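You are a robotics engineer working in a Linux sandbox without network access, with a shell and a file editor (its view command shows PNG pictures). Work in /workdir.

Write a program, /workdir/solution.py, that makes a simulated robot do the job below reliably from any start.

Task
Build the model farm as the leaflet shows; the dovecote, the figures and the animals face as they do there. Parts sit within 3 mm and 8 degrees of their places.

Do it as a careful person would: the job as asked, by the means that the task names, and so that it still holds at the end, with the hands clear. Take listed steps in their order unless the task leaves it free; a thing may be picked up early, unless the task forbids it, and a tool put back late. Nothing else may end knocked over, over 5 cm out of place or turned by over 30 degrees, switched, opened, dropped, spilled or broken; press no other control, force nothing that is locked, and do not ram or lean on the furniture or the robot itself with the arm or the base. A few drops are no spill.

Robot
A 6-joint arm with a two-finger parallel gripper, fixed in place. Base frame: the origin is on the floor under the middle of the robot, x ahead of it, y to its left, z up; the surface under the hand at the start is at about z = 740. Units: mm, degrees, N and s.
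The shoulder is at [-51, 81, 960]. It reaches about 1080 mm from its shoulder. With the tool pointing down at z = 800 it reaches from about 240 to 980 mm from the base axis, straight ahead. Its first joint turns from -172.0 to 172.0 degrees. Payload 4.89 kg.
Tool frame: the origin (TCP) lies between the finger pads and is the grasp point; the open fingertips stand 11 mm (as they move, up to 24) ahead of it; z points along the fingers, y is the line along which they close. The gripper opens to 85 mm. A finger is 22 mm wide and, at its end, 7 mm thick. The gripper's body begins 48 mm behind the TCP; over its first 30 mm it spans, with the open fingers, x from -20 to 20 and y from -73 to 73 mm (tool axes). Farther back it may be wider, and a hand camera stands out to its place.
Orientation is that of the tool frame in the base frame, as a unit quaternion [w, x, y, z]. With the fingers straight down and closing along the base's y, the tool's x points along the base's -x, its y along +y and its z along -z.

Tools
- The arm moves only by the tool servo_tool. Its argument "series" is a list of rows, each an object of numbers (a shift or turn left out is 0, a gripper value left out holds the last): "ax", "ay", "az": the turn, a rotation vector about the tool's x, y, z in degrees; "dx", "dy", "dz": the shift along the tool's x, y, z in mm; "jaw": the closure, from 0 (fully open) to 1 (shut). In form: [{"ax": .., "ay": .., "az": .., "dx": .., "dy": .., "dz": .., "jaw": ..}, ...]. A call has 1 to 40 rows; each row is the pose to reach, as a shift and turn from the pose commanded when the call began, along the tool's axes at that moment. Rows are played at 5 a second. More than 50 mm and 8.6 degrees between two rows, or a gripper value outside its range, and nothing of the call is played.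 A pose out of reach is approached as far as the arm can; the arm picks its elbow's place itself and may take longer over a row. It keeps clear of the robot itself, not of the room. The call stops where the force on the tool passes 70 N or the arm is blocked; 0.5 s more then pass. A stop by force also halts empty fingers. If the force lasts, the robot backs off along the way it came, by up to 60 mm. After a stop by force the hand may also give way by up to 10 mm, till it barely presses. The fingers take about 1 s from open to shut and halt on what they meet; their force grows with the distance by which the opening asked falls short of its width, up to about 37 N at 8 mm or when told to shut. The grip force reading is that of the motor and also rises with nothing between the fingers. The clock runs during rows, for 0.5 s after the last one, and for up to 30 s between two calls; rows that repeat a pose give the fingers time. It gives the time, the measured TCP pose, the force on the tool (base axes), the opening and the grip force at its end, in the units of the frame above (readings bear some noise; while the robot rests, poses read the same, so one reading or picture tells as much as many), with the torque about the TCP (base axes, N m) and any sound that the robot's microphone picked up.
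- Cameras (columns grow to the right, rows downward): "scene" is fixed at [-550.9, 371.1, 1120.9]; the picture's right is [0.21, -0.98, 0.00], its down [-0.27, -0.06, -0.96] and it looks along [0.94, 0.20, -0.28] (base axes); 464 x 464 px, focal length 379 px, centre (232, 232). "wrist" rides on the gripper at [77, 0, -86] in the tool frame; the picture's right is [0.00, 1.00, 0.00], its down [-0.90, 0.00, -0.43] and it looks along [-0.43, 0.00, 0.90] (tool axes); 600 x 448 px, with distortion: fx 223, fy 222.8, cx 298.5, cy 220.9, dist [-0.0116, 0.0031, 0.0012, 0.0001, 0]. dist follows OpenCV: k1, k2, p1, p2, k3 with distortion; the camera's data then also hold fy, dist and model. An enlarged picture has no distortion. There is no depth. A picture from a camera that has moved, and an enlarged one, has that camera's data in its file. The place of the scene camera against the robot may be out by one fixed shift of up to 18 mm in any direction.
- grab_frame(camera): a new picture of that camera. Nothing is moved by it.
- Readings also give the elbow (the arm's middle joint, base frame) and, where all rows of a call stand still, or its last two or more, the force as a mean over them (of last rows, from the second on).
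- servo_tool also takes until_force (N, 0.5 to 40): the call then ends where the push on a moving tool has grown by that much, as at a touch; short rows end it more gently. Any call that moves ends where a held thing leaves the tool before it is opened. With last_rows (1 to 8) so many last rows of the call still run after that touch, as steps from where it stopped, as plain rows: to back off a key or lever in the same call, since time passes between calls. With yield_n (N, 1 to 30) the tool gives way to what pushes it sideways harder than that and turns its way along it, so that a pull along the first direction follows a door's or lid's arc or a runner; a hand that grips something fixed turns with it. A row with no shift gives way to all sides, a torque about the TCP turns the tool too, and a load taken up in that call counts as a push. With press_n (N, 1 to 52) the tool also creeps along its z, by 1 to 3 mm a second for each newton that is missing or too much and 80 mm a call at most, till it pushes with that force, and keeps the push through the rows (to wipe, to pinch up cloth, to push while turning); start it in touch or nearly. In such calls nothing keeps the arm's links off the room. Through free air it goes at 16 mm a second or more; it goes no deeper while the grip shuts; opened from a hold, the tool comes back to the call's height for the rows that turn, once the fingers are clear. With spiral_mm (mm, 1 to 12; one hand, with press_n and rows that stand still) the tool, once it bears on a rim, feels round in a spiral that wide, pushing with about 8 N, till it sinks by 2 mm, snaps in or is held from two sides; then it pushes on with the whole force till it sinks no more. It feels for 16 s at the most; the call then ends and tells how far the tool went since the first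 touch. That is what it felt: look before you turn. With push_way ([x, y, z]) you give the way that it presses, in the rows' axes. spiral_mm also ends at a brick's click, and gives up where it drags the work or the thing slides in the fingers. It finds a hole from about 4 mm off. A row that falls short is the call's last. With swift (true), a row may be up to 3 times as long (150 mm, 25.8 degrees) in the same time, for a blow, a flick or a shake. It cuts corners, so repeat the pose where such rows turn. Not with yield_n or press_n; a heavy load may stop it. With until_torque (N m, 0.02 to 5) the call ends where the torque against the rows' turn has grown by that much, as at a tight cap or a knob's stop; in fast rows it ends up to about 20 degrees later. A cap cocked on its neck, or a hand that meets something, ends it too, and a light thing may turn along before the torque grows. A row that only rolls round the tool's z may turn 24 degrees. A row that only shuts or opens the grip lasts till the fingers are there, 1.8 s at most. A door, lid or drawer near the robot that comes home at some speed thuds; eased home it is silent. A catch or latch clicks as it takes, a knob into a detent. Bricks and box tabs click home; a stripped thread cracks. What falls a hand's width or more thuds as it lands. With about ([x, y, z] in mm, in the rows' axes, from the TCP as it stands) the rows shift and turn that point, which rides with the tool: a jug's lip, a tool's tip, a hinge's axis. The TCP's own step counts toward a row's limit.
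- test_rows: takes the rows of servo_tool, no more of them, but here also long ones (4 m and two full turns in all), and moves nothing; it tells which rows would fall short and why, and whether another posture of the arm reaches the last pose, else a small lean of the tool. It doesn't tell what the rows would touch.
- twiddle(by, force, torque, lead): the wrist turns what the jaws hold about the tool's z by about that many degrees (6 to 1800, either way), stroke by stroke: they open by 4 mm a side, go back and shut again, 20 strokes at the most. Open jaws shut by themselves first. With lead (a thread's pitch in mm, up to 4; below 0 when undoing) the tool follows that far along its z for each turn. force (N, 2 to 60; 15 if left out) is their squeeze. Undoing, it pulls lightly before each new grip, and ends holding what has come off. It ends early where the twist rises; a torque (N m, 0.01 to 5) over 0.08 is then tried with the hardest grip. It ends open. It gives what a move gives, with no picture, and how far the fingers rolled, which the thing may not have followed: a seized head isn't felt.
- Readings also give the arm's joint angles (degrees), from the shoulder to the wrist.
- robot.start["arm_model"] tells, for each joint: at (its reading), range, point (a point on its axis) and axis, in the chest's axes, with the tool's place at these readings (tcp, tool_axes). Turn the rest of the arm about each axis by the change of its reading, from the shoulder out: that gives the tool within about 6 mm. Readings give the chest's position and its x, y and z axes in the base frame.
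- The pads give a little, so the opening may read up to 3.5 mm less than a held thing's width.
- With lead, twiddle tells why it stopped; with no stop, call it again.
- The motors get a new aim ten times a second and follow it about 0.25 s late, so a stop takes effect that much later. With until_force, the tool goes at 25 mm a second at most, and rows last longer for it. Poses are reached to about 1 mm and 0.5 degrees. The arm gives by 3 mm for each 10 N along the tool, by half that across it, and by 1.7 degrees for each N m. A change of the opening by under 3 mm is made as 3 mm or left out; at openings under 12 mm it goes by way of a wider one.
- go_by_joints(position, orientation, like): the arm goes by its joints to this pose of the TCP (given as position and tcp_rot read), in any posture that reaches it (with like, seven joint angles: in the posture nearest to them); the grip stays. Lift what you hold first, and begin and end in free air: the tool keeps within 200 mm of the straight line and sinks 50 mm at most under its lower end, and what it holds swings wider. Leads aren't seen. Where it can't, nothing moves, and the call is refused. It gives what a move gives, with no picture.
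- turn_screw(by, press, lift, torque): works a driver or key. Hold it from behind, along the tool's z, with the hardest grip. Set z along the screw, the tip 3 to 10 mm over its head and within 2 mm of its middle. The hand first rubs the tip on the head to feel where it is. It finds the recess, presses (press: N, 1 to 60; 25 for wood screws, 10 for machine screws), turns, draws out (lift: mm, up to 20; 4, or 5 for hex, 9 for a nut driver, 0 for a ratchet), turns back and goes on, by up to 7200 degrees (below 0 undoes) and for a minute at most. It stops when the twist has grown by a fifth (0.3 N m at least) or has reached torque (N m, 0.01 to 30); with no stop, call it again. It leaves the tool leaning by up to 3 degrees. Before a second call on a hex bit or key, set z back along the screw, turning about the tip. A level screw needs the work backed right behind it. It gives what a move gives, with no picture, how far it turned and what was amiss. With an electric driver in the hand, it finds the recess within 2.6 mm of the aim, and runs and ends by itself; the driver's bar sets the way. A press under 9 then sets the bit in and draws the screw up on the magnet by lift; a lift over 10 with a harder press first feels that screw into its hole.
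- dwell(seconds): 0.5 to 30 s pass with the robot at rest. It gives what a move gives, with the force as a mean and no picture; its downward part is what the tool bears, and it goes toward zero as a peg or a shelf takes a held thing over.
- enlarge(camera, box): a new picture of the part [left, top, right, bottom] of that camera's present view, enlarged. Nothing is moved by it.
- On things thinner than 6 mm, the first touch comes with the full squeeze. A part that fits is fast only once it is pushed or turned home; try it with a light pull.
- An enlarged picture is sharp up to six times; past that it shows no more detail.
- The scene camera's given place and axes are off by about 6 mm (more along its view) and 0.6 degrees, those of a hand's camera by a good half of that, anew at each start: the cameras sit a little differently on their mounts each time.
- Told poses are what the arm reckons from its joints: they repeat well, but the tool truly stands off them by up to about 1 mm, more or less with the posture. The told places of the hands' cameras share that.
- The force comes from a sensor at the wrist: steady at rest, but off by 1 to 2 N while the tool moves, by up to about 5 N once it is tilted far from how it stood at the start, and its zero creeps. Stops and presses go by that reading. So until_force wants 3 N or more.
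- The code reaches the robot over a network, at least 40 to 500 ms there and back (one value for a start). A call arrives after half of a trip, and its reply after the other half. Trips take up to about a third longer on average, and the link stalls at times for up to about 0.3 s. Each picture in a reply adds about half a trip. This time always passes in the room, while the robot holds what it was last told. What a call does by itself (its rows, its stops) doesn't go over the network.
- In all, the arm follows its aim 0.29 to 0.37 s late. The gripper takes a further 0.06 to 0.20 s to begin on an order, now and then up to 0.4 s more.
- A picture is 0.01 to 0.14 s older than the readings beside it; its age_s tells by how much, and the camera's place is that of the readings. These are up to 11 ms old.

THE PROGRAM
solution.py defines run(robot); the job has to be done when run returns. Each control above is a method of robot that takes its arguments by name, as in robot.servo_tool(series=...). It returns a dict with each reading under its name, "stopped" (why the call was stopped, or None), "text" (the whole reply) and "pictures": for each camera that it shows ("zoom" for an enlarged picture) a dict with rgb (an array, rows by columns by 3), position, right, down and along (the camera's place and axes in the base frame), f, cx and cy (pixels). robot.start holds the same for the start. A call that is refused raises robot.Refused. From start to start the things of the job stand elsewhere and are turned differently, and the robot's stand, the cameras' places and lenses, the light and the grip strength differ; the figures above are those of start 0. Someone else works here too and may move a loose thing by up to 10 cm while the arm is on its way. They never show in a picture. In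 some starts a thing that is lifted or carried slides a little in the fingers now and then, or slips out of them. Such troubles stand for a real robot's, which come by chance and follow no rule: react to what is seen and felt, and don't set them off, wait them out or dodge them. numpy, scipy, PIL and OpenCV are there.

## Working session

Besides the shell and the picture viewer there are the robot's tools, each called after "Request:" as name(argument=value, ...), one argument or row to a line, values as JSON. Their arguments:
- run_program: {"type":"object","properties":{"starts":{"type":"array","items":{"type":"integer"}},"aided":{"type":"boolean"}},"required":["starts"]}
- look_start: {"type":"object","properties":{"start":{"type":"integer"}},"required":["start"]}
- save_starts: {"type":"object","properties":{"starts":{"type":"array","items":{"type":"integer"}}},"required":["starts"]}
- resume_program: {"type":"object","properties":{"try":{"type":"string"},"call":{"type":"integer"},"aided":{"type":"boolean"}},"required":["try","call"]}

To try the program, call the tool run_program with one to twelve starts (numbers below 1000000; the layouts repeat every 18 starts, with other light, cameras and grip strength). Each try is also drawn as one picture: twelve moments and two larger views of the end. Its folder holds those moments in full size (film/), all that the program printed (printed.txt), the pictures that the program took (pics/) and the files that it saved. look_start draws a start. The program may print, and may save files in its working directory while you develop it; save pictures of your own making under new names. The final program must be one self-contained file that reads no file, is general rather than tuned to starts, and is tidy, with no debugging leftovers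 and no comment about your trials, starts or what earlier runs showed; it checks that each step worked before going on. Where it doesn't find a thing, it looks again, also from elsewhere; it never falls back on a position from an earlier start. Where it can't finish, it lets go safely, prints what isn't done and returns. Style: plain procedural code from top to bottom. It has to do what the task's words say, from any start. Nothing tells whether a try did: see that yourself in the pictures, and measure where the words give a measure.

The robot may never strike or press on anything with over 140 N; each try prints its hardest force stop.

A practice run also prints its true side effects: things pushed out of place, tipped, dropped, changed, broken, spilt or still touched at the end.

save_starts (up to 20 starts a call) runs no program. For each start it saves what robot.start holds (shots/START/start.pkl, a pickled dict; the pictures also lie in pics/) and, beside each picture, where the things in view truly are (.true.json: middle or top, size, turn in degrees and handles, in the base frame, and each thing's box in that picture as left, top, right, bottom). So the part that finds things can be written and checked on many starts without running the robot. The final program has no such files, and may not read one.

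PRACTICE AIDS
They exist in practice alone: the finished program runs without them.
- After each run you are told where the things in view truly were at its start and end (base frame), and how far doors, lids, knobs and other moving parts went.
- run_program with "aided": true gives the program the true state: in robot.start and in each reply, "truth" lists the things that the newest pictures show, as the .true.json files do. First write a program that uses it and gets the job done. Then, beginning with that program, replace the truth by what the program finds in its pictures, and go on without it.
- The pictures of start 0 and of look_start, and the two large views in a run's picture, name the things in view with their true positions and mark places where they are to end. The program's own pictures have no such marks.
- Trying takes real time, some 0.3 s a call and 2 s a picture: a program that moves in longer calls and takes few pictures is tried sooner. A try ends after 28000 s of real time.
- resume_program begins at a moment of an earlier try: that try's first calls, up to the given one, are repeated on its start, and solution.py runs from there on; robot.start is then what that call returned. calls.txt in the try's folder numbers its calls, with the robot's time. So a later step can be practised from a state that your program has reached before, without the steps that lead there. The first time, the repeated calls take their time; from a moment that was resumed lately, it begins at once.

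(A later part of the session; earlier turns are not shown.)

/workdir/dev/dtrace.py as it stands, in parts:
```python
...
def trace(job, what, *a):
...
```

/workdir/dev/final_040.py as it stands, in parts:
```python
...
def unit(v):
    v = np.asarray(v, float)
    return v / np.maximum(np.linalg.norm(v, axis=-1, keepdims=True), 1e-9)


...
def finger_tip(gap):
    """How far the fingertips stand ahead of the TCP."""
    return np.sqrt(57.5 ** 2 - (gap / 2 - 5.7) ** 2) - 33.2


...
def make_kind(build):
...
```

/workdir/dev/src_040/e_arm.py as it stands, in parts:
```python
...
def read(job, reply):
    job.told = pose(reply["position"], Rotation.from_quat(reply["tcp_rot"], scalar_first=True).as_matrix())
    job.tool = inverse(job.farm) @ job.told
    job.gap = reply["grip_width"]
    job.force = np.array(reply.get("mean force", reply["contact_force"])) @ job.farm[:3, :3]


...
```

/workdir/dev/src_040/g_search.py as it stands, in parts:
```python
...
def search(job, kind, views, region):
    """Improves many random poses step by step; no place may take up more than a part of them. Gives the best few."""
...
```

View /workdir/dev/m4.png

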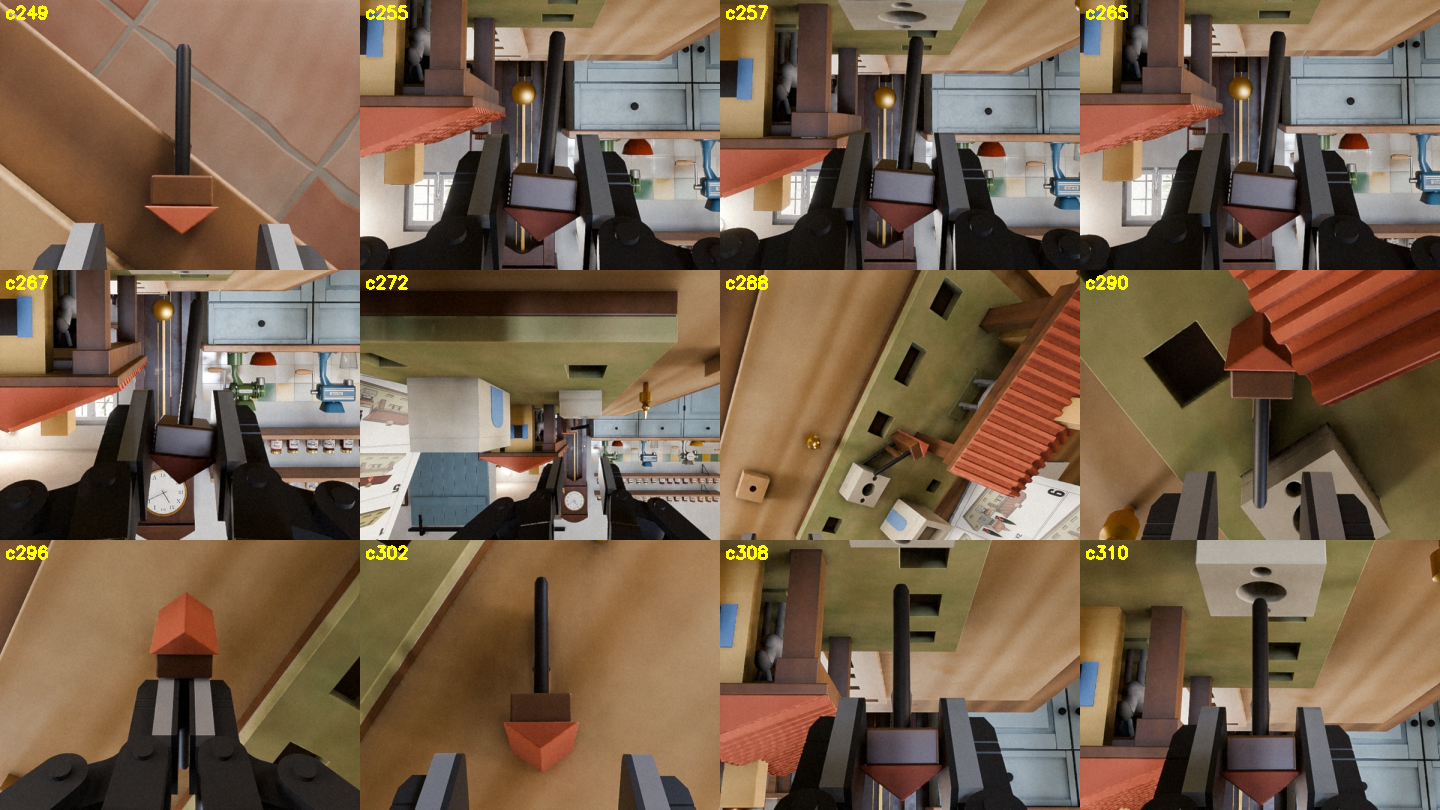

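View /workdir/dev/m3.png

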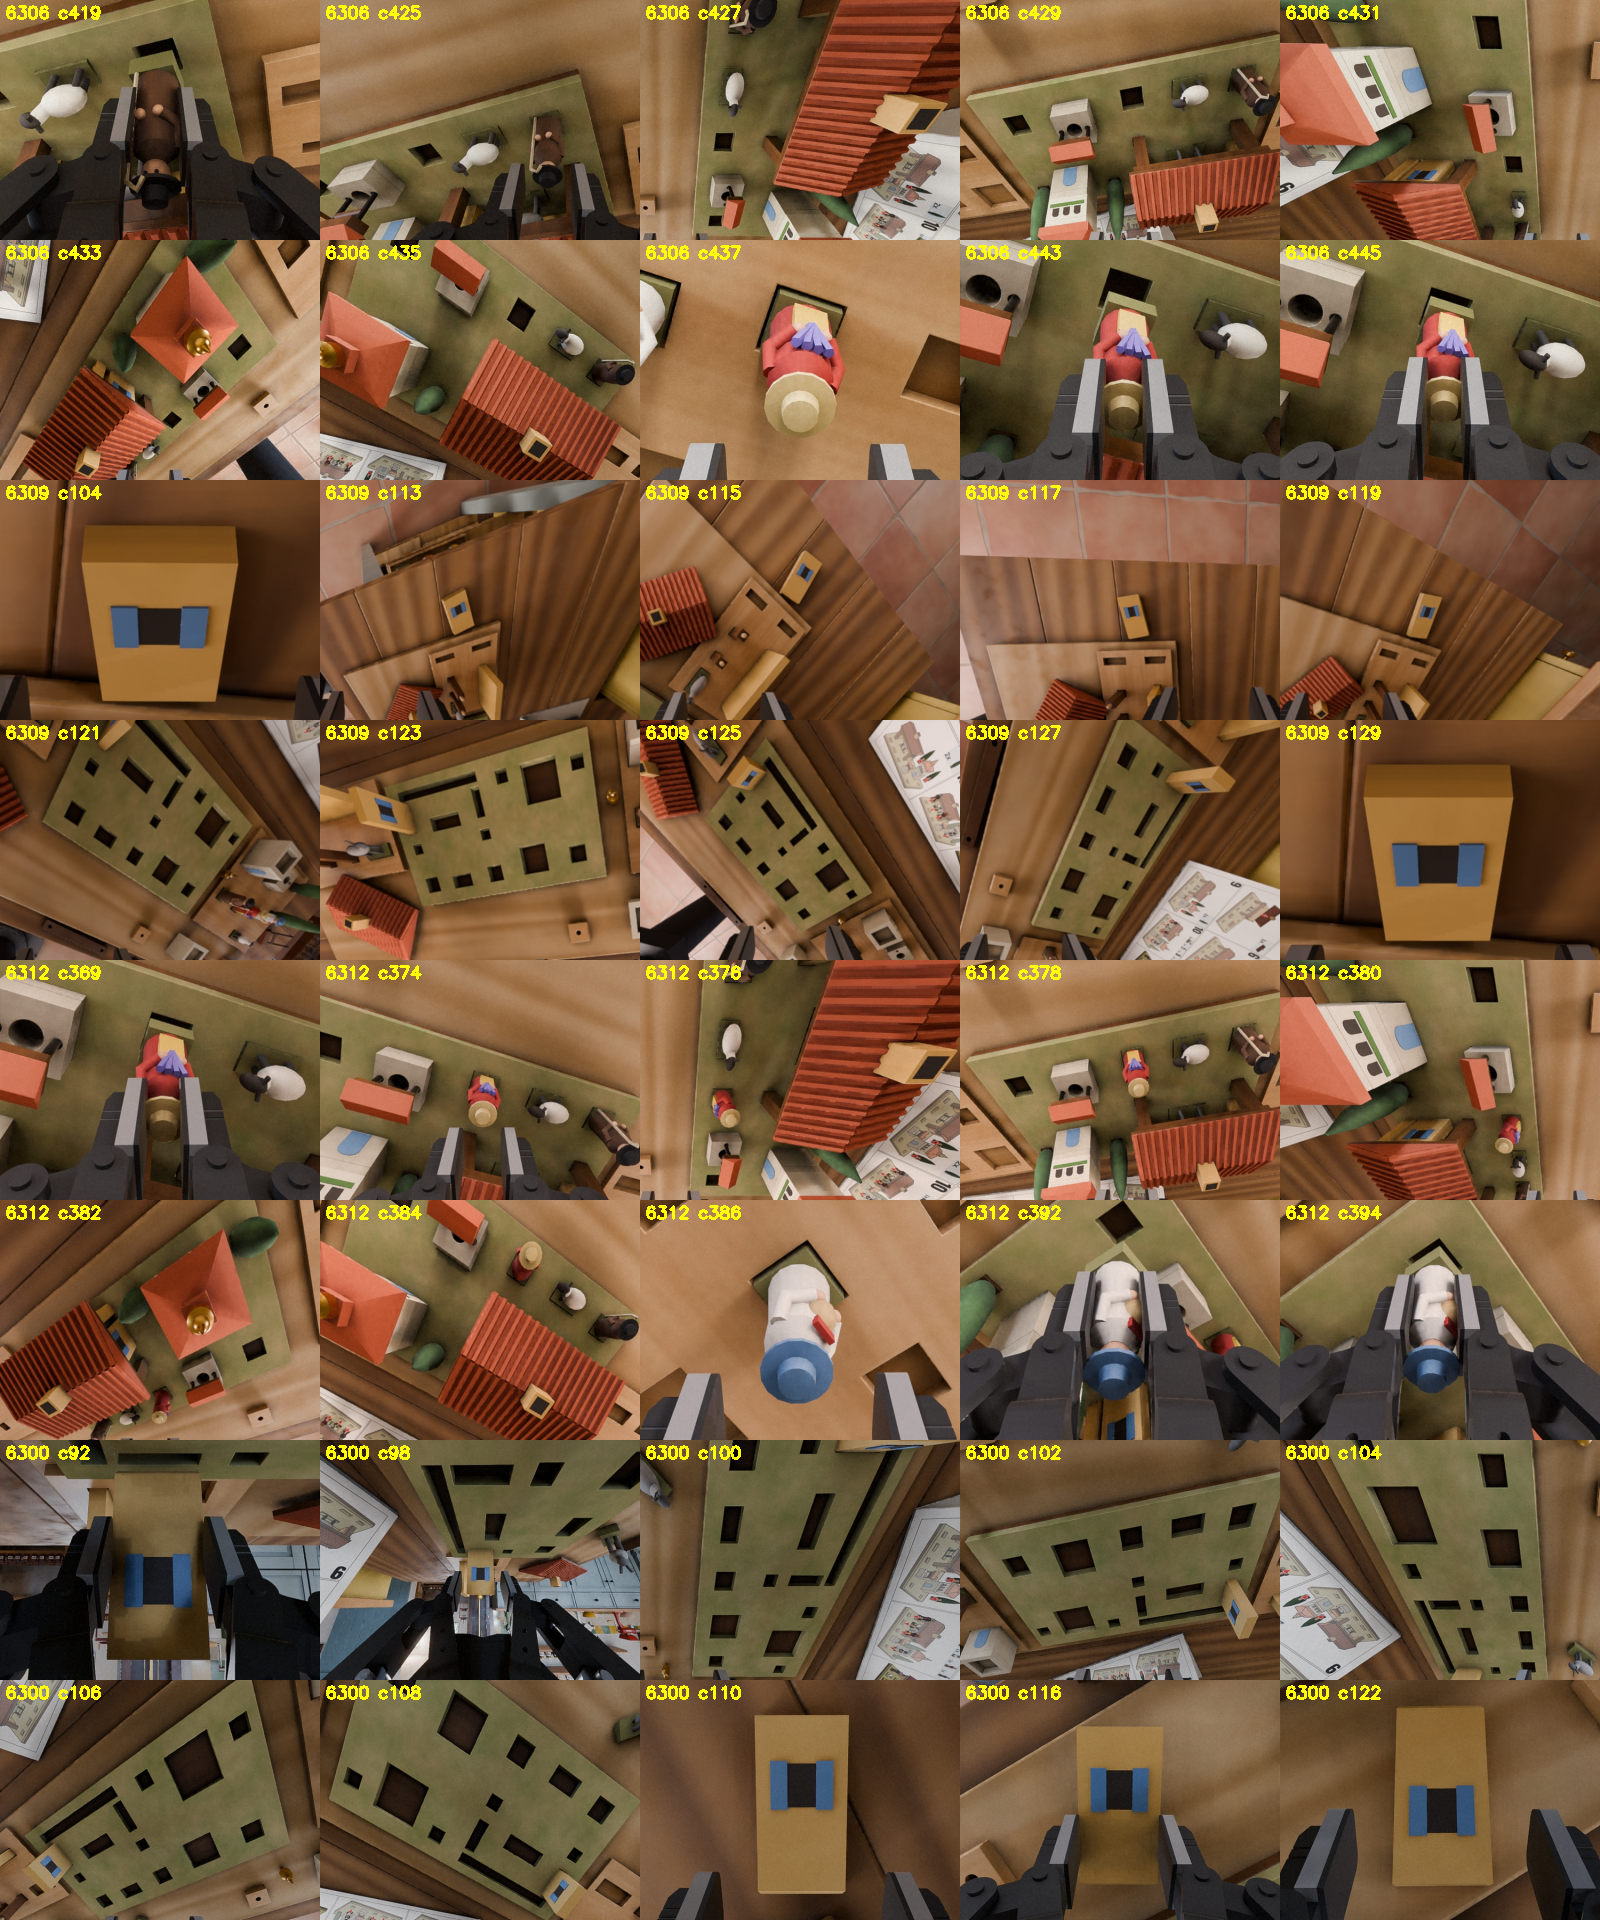

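```bash
cd /workdir/dev; cat > /tmp/c3.py <<'EOF'
import glob,re
for f in sorted(glob.glob('/workdir/runs/0[23]*_*/trace.txt')):
    L=open(f).read().split('\n')
    for i,l in enumerate(L):
        if 'PLAN canopy' in l:
            j=next((k for k in range(i+1,len(L)) if 'PLAN' in L[k]),len(L))
            seg=L[i+1:j]
            g=[k for k,s in enumerate(seg) if 'gripped' in s]
            if not g: continue
            gs=[float(re.search(r'gap (-?[\d.]+)',s)[1]) for s in seg[g[0]:] if s.startswith('  mv')][:3]
            w=l.split('PLAN canopy')[1].split()
            hs=[re.search(r'held canopy (\d+) ([\d.]+) ([\d.]+)',s) for s in seg]
            hs=[h[3] for h in hs if h]
            ds=[s.split()[-1] for s in seg if re.search(r'\] down ',s)]
            if not (w[2]=='40' and min(gs)>37 and len(ds)<=1):
                print(f.split('/')[3], re.sub(r'\s+',' ',l.split('PLAN canopy')[1].split(' to ')[0])[:120], '|', seg[g[0]].split('canopy')[1], gs, hs[:4], ds[:4])
EOF
python /tmp/c3.py; sed -n '/^def bulk/,/^def /p' src/b_parts.py
```

```text
021_start16  True 10.66 40 16 [ -0. -12.3 67.21] y [1. 0. 0.] z [ 0. 0.5 -0.87] from [ -11.36 -165.02 1.83] |  True 40 40.0 [40.0, 40.0, 40.0] ['0.95', '0.92', '1.0', '1.0'] ['11.91', '-1.01']
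021_start2  False 33.66 4 5 [ 13.96 -22.95 21.22] y [1. 0. 0.] z [ 0. 0.97 -0.26] from [ 393.83 -108.5 6.63] |  True 4 4.4 [4.4, 4.4, 4.4] ['0.76'] []
022_start1809  False 30.29 4 16 [-22.31 0. 13.36] y [-0. -1. -0.] z [0.71 0. 0.71] from [466.6 -14.39 34.1 ] |  True 4 4.4 [4.4, 4.4, 4.4] ['0.89'] []
022_start1809  True 9.01 22 16 [-12.47 0. 56.63] y [-0. -1. -0.] z [ 0.71 0. -0.71] from [ 34.59 -119.95 15.99] |  True 22 22.0 [22.0, 22.0, 22.0] ['1.0', '0.92'] ['-0.33']
023_start1815  True 1.55 22 16 [ 0. 0. 52.05] y [0. 1. 0.] z [ 0. 0. -1.] from [419.74 -37.38 -12.34] |  True 22 21.6 [21.6, 21.6, 21.6] ['0.96', '0.95'] ['-0.24']
024_start1817  False 26.09 32 16 [ 0.01 -22.1 30.31] y [-1. -0. -0.] z [ 0. 0.97 -0.26] from [ 120.2 -268.95 -12.16] |  True 32 32.5 [0.0, 44.3, 44.3] [] []
024_start1817  True 13.27 40 16 [ -0. -23.64 57.03] y [-1. -0. -0.] z [ 0. 0.87 -0.5 ] from [ 141.14 -278.21 -13.26] |  True 40 40.0 [40.0, 40.0, 40.0] ['0.92', '0.93', '0.95', '0.93'] ['14.46', '13.31', '14.44', '11.84']
025_start2522  False 32.65 4 5 [ 13.96 -22.95 21.22] y [1. 0. 0.] z [ 0. 0.97 -0.26] from [ 394.14 -108.36 6.88] |  True 4 0.0 [9.9, 9.9, 9.9] [] []
025_start2522  False 35.44 4 5 [ 14. -20.89 28.91] y [1. 0. 0.] z [ 0. 1. -0.] from [ 394.32 -108.59 6.91] |  False 4 9.9 [9.9, 9.9, 9.9] [] []
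025_start2522  False 37.75 4 5 [ 13.96 -22.95 21.22] y [-1. -0. -0.] z [ 0. 0.97 -0.26] from [ 394.49 -107.94 6.89] |  True 4 0.0 [9.9, 9.9, 9.9] [] []
025_start2522  False 40.14 4 9 [ 14. -20.89 28.91] y [-1. -0. -0.] z [ 0. 1. -0.] from [ 393.4 -108.21 6.83] |  True 4 4.4 [4.4, 4.4, 4.4] ['0.82'] []
025_start2536  True 11.53 40 16 [ -0. -13.3 68.94] y [1. 0. 0.] z [ 0. 0.5 -0.87] from [ -10.89 -164.66 1.83] |  True 40 40.0 [40.0, 40.0, 40.0] ['0.92', '0.92', '0.92', '0.92'] ['12.44', '16.55', '12.35', '10.93']
026_start3602  False 34.15 4 5 [ 13.96 -22.95 21.22] y [1. 0. 0.] z [ 0. 0.97 -0.26] from [ 393.75 -108.75 6.37] |  True 4 4.4 [4.4, 4.4, 4.4] ['0.86'] []
026_start3617  True 16.64 40 16 [ -0. -25.37 58.03] y [-1. -0. -0.] z [ 0. 0.87 -0.5 ] from [ 120.43 -268.09 -10.18] |  True 40 39.9 [39.9, 0.0, 52.5] [] []
027_start3614  False 40.73 32 16 [-0. 4.66 -4.54] y [-1. -0. -0.] z [ 0. -0.26 0.97] from [ 38.46 194.28 65.31] |  True 32 0.0 [48.0, 48.0, 48.0] [] []
027_start3614  False 43.26 4 16 [14.03 18.48 13.91] y [1. 0. 0.] z [ 0. -0.5 0.87] from [ 50.49 203.12 62.76] |  True 4 0.0 [19.9, 19.9, 19.9] [] []
027_start3614  False 43.77 4 16 [-14. 15.63 -2.59] y [-1. -0. -0.] z [ 0. -0.71 0.71] from [ 49.88 202.93 62.35] |  True 4 0.0 [19.9, 19.9, 19.9] [] []
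027_start3619  True 11.67 22 16 [-28.91 0. 53.14] y [0. 1. 0.] z [ 0.87 0. -0.5 ] from [ -47.62 -172.05 15.99] |  True 22 22.0 [22.0, 22.0, 30.5] [] []
027_start3619  True 12.65 22 16 [-12.38 0. 59.76] y [0. 1. 0.] z [ 0.87 0. -0.5 ] from [ -49.11 -179.61 15.99] |  True 22 22.0 [22.0, 22.0, 22.0] ['0.97', '0.96'] ['-0.03']
028_start4502  False 34.01 4 5 [-14. 22.9 21.2] y [-1. -0. -0.] z [ 0. -0.97 -0.26] from [ 394.16 -108.63 6.43] |  True 4 4.3 [4.3, 4.3, 4.3] ['0.82'] []
029_start4508  True 15.96 40 16 [ 0. 25.24 49.6 ] y [1. 0. 0.] z [ 0. -0.71 -0.71] from [ 166.72 -191.99 10.04] |  True 40 38.7 [38.7, 38.7, 38.7] ['0.95', '0.95', '0.96', '0.96'] ['13.64', '13.91', '14.12', '13.97']
029_start4509  False 29.93 4 16 [23.02 0. 12.65] y [-0. -1. -0.] z [-0.71 0. 0.71] from [466.56 -14.97 34.1 ] |  True 4 4.4 [4.4, 4.4, 4.4] ['0.9'] []
029_start4509  True 8.83 22 16 [11.14 0. 51.05] y [-0. -1. -0.] z [-0.71 0. -0.71] from [ -14.84 -140.01 15.99] |  True 22 21.6 [21.6, 21.6, 21.6] ['0.93', '0.94'] ['0.05']
030_start4515  True 1.56 22 16 [ 0. -0. 52.05] y [0. 1. 0.] z [ 0. 0. -1.] from [420.02 -38.27 -12.33] |  True 22 21.6 [21.6, 21.6, 21.6] ['0.9', '0.9'] ['-0.38']
030_start4517  False 25.06 32 16 [ 0.01 22.01 30.28] y [1. 0. 0.] z [ 0. -0.97 -0.26] from [ 120.64 -268.15 -12.12] |  True 32 32.5 [0.0, 44.4, 44.4] [] []
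039_start4508  True 15.55 40 16 [ 0. -23.12 47.47] y [-1. -0. -0.] z [ 0. 0.71 -0.71] from [ 167.12 -192.14 10.19] |  True 40 39.6 [39.6, 39.6, 39.6] ['0.91', '0.96', '0.95', '0.93'] ['13.98', '14.55', '13.59', '14.35']
def bulk(build):
    """What the fingers feel of a part; for the finely shaped ones it is plainer than their looks."""
    pieces = build()
    if build in (donkey, sheep):
        half, top = (24, 56) if build is donkey else (16, 42)
        profile = [(-.8 * half, 12), (-.8 * half, top * .84), (half - 7, top), (half, top), (half + 5, top * .89),
                   (half + 5, top * .79), (.7 * half, 12)]
        return [pieces[0], hull(GREY, [(x, y, z) for x, z in profile for y in (-8.5, 8.5)])]
    if build is canopy:
        return pieces[:2] + [prism(TILE, 20, [(-11, 42), (11, 42), (-11, 49), (11, 49), (0, 57)])]
    if build in FIGURES:
        return [pieces[0], lathe(WHITE, [(10.4, 12), (9.6, 46)], sides=10), lathe(WHITE, [(7, 45), (7, 67)])]
    if build is cypress:
        return [pieces[0], lathe(LEAF, [(8, 12), (12.4, 30), (12.4, 48.5), (8.1, 82), (.4, 110)], sides=12)]
    if build is finial:
        return [pieces[0], lathe(BRASS, [(7.6, 12), (7.6, 22)], sides=8), lathe(BRASS, [(1.9, 21), (1.7, 42)])]
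    return pieces[:1] if build is short_wall else pieces


FIGURES = (shepherd, flower_seller, hen_keeper)

# The plate's sockets: x, y and their size.
SOCKETS = [(-75, 70, 131, 13), (-134, 39, 13, 39), (-16, 39, 13, 39), (-134, -3, 15, 15), (-16, -3, 15, 15),
           (-75, 25, 49, 19), (50, -48, 39, 39), (80, 45, 49, 49), (27, 62, 17, 17), (132, 55, 17, 17),
           (-73, -60, 33, 19), (-127, -58, 23, 23), (-15, -58, 23, 23), (115, -52, 23, 23)]


def slab(material, *spans):
```

```bash
cd /workdir/dev; cat > /tmp/c4.py <<'EOF'
import glob,re,sys,collections
import importlib.util, numpy as np
spec = importlib.util.spec_from_file_location('s','/workdir/dev/final_040.py'); s = importlib.util.module_from_spec(spec); spec.loader.exec_module(s)
kinds={b.__name__.replace('_',' '): s.make_kind(b) for b in s.KINDS}
rows=collections.defaultdict(list)
for f in sorted(glob.glob('/workdir/runs/0[23]*_*/trace.txt')):
    if f.split('/')[3][:3] in ('020',): continue
    L=open(f).read().split('\n')
    for i,l in enumerate(L):
        m=re.search(r'PLAN (.+?) (True|False) [\d.]+ (\d+) (\d+) \[(.*?)\] y \[(.*?)\] z \[(.*?)\]',l)
        if not m: continue
        j=next((k for k in range(i+1,len(L)) if 'PLAN' in L[k]),len(L)); seg=L[i+1:j]
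        if any('STAGED' in x or 'DROP' in x for x in seg): continue
        g=[k for k,x in enumerate(seg) if 'gripped' in x]
        if not g: continue
        g0=float(seg[g[0]].split()[-1]); gs=[]
        for x in seg[g[0]:]:
            if x.startswith('  mv'):
                jj=re.search(r"'jaw': (?:np\.\w+\()?([\d.]+)", x)
                if jj and float(jj[1])>0: break
                gs.append(float(re.search(r'gap (-?[\d.]+)',x)[1]))
        k=kinds[m[1]]; w=int(m[3]); p,y,z=(np.array(m[n].split(),float) for n in (5,6,7)); y,z=s.unit(y),s.unit(z)
        P=(k.body.skin.at-p)@np.c_[np.cross(y,z),y,z]; tip=s.finger_tip(w)
        pad=(abs(P[:,0])<11)&(P[:,2]<tip)&(P[:,2]>tip-36)&(abs(P[:,1])<w/2+1)
        Q=P[pad]; c=Q[(Q[:,1]>Q[:,1].max()-.5)|(Q[:,1]<Q[:,1].min()+.5)]
        bite=tip-c[:,2].mean(); deep=tip-c[:,2].min()
        out='miss' if g0<1.5 else 'ok' if not gs or min(gs)>1.5 else 'LIFT' if gs[0]<1.5 else 'CARRY'
        rows[(m[1],w,round(bite),round(deep))].append(out)
for k,v in sorted(rows.items(), key=lambda kv: kv[0][2]):
    if k[2]<6 or set(v)!={'ok'}: print(k, dict(collections.Counter(v)))
print(collections.Counter(o for k,v in rows.items() if k[2]>=6 for o in v))
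EOF
python /tmp/c4.py
```

```text
('cypress', 21, 2, 5) {'ok': 14}
('canopy', 4, 2, 5) {'ok': 3, 'miss': 2}
('finial', 14, 2, 5) {'ok': 1}
('cypress', 18, 2, 4) {'ok': 1}
('canopy', 40, 2, 5) {'ok': 3}
('cypress', 22, 2, 4) {'ok': 1}
('cypress', 20, 2, 4) {'ok': 9, 'CARRY': 1}
('cypress', 21, 2, 4) {'ok': 23}
('canopy', 32, 2, 5) {'LIFT': 2}
('cypress', 19, 2, 4) {'ok': 4}
('beam', 18, 2, 5) {'ok': 1}
('short wall', 38, 2, 5) {'ok': 2}
('canopy', 40, 2, 6) {'CARRY': 1}
('hen keeper', 19, 2, 6) {'ok': 1}
('short wall', 75, 2, 5) {'ok': 1}
('post', 14, 2, 5) {'ok': 1}
('cypress', 24, 2, 4) {'ok': 1}
('cypress', 16, 2, 3) {'ok': 2}
('cypress', 23, 2, 4) {'ok': 1}
('cypress', 18, 2, 5) {'ok': 1}
('short wall', 38, 3, 6) {'ok': 6}
('short wall', 38, 3, 7) {'ok': 15, 'CARRY': 1}
('donkey', 17, 3, 7) {'ok': 59}
('dovecote roof', 56, 3, 6) {'ok': 60}
('finial', 14, 3, 5) {'ok': 59}
('beam', 18, 3, 5) {'ok': 34, 'CARRY': 1}
('beam', 18, 3, 7) {'ok': 5}
('beam', 12, 3, 7) {'ok': 3}
('canopy', 40, 3, 8) {'ok': 4}
('short wall', 38, 3, 9) {'ok': 1}
('cypress', 19, 3, 5) {'ok': 1}
('canopy', 40, 3, 7) {'ok': 6}
('cypress', 24, 3, 6) {'ok': 1}
('cypress', 24, 3, 7) {'ok': 3}
('donkey', 17, 3, 6) {'ok': 3}
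('canopy', 4, 3, 5) {'ok': 1, 'CARRY': 1}
('long wall', 75, 3, 8) {'ok': 1}
('sheep', 34, 3, 7) {'ok': 1}
('beam', 12, 3, 8) {'ok': 1}
('short wall', 75, 3, 5) {'ok': 2}
('short wall', 38, 4, 9) {'ok': 14}
('beam', 18, 4, 7) {'ok': 14}
('donkey', 48, 4, 11) {'ok': 5}
('canopy', 40, 4, 9) {'ok': 22, 'miss': 1}
('canopy', 40, 4, 7) {'ok': 3}
('cypress', 24, 4, 8) {'ok': 5}
('beam', 18, 4, 9) {'ok': 5}
('sheep', 34, 4, 9) {'ok': 1}
('cypress', 24, 4, 9) {'ok': 3}
('short wall', 38, 4, 11) {'ok': 1}
('cypress', 22, 4, 7) {'ok': 1}
('canopy', 4, 4, 9) {'miss': 1}
('cypress', 24, 4, 7) {'ok': 8}
('canopy', 40, 4, 8) {'ok': 1}
('canopy', 40, 5, 9) {'ok': 1}
('cypress', 24, 5, 12) {'ok': 14}
('canopy', 40, 5, 10) {'ok': 6}
('canopy', 40, 5, 12) {'ok': 4}
('donkey', 17, 5, 10) {'ok': 1}
('dovecote roof', 16, 5, 9) {'ok': 1}
('barn roof', 18, 6, 12) {'LIFT': 1, 'ok': 3}
('canopy', 4, 6, 11) {'miss': 1}
('canopy', 32, 8, 17) {'miss': 1}
('beam', 18, 9, 20) {'miss': 1, 'ok': 2}
('post', 14, 10, 29) {'miss': 1}
('barn roof', 18, 11, 21) {'ok': 62, 'CARRY': 1}
('post', 14, 17, 36) {'ok': 121, 'CARRY': 1}
('short wall', 12, 18, 36) {'ok': 4, 'miss': 1}
('long wall', 75, 18, 36) {'miss': 1}
Counter({'ok': 839, 'miss': 6, 'CARRY': 2, 'LIFT': 1})
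```

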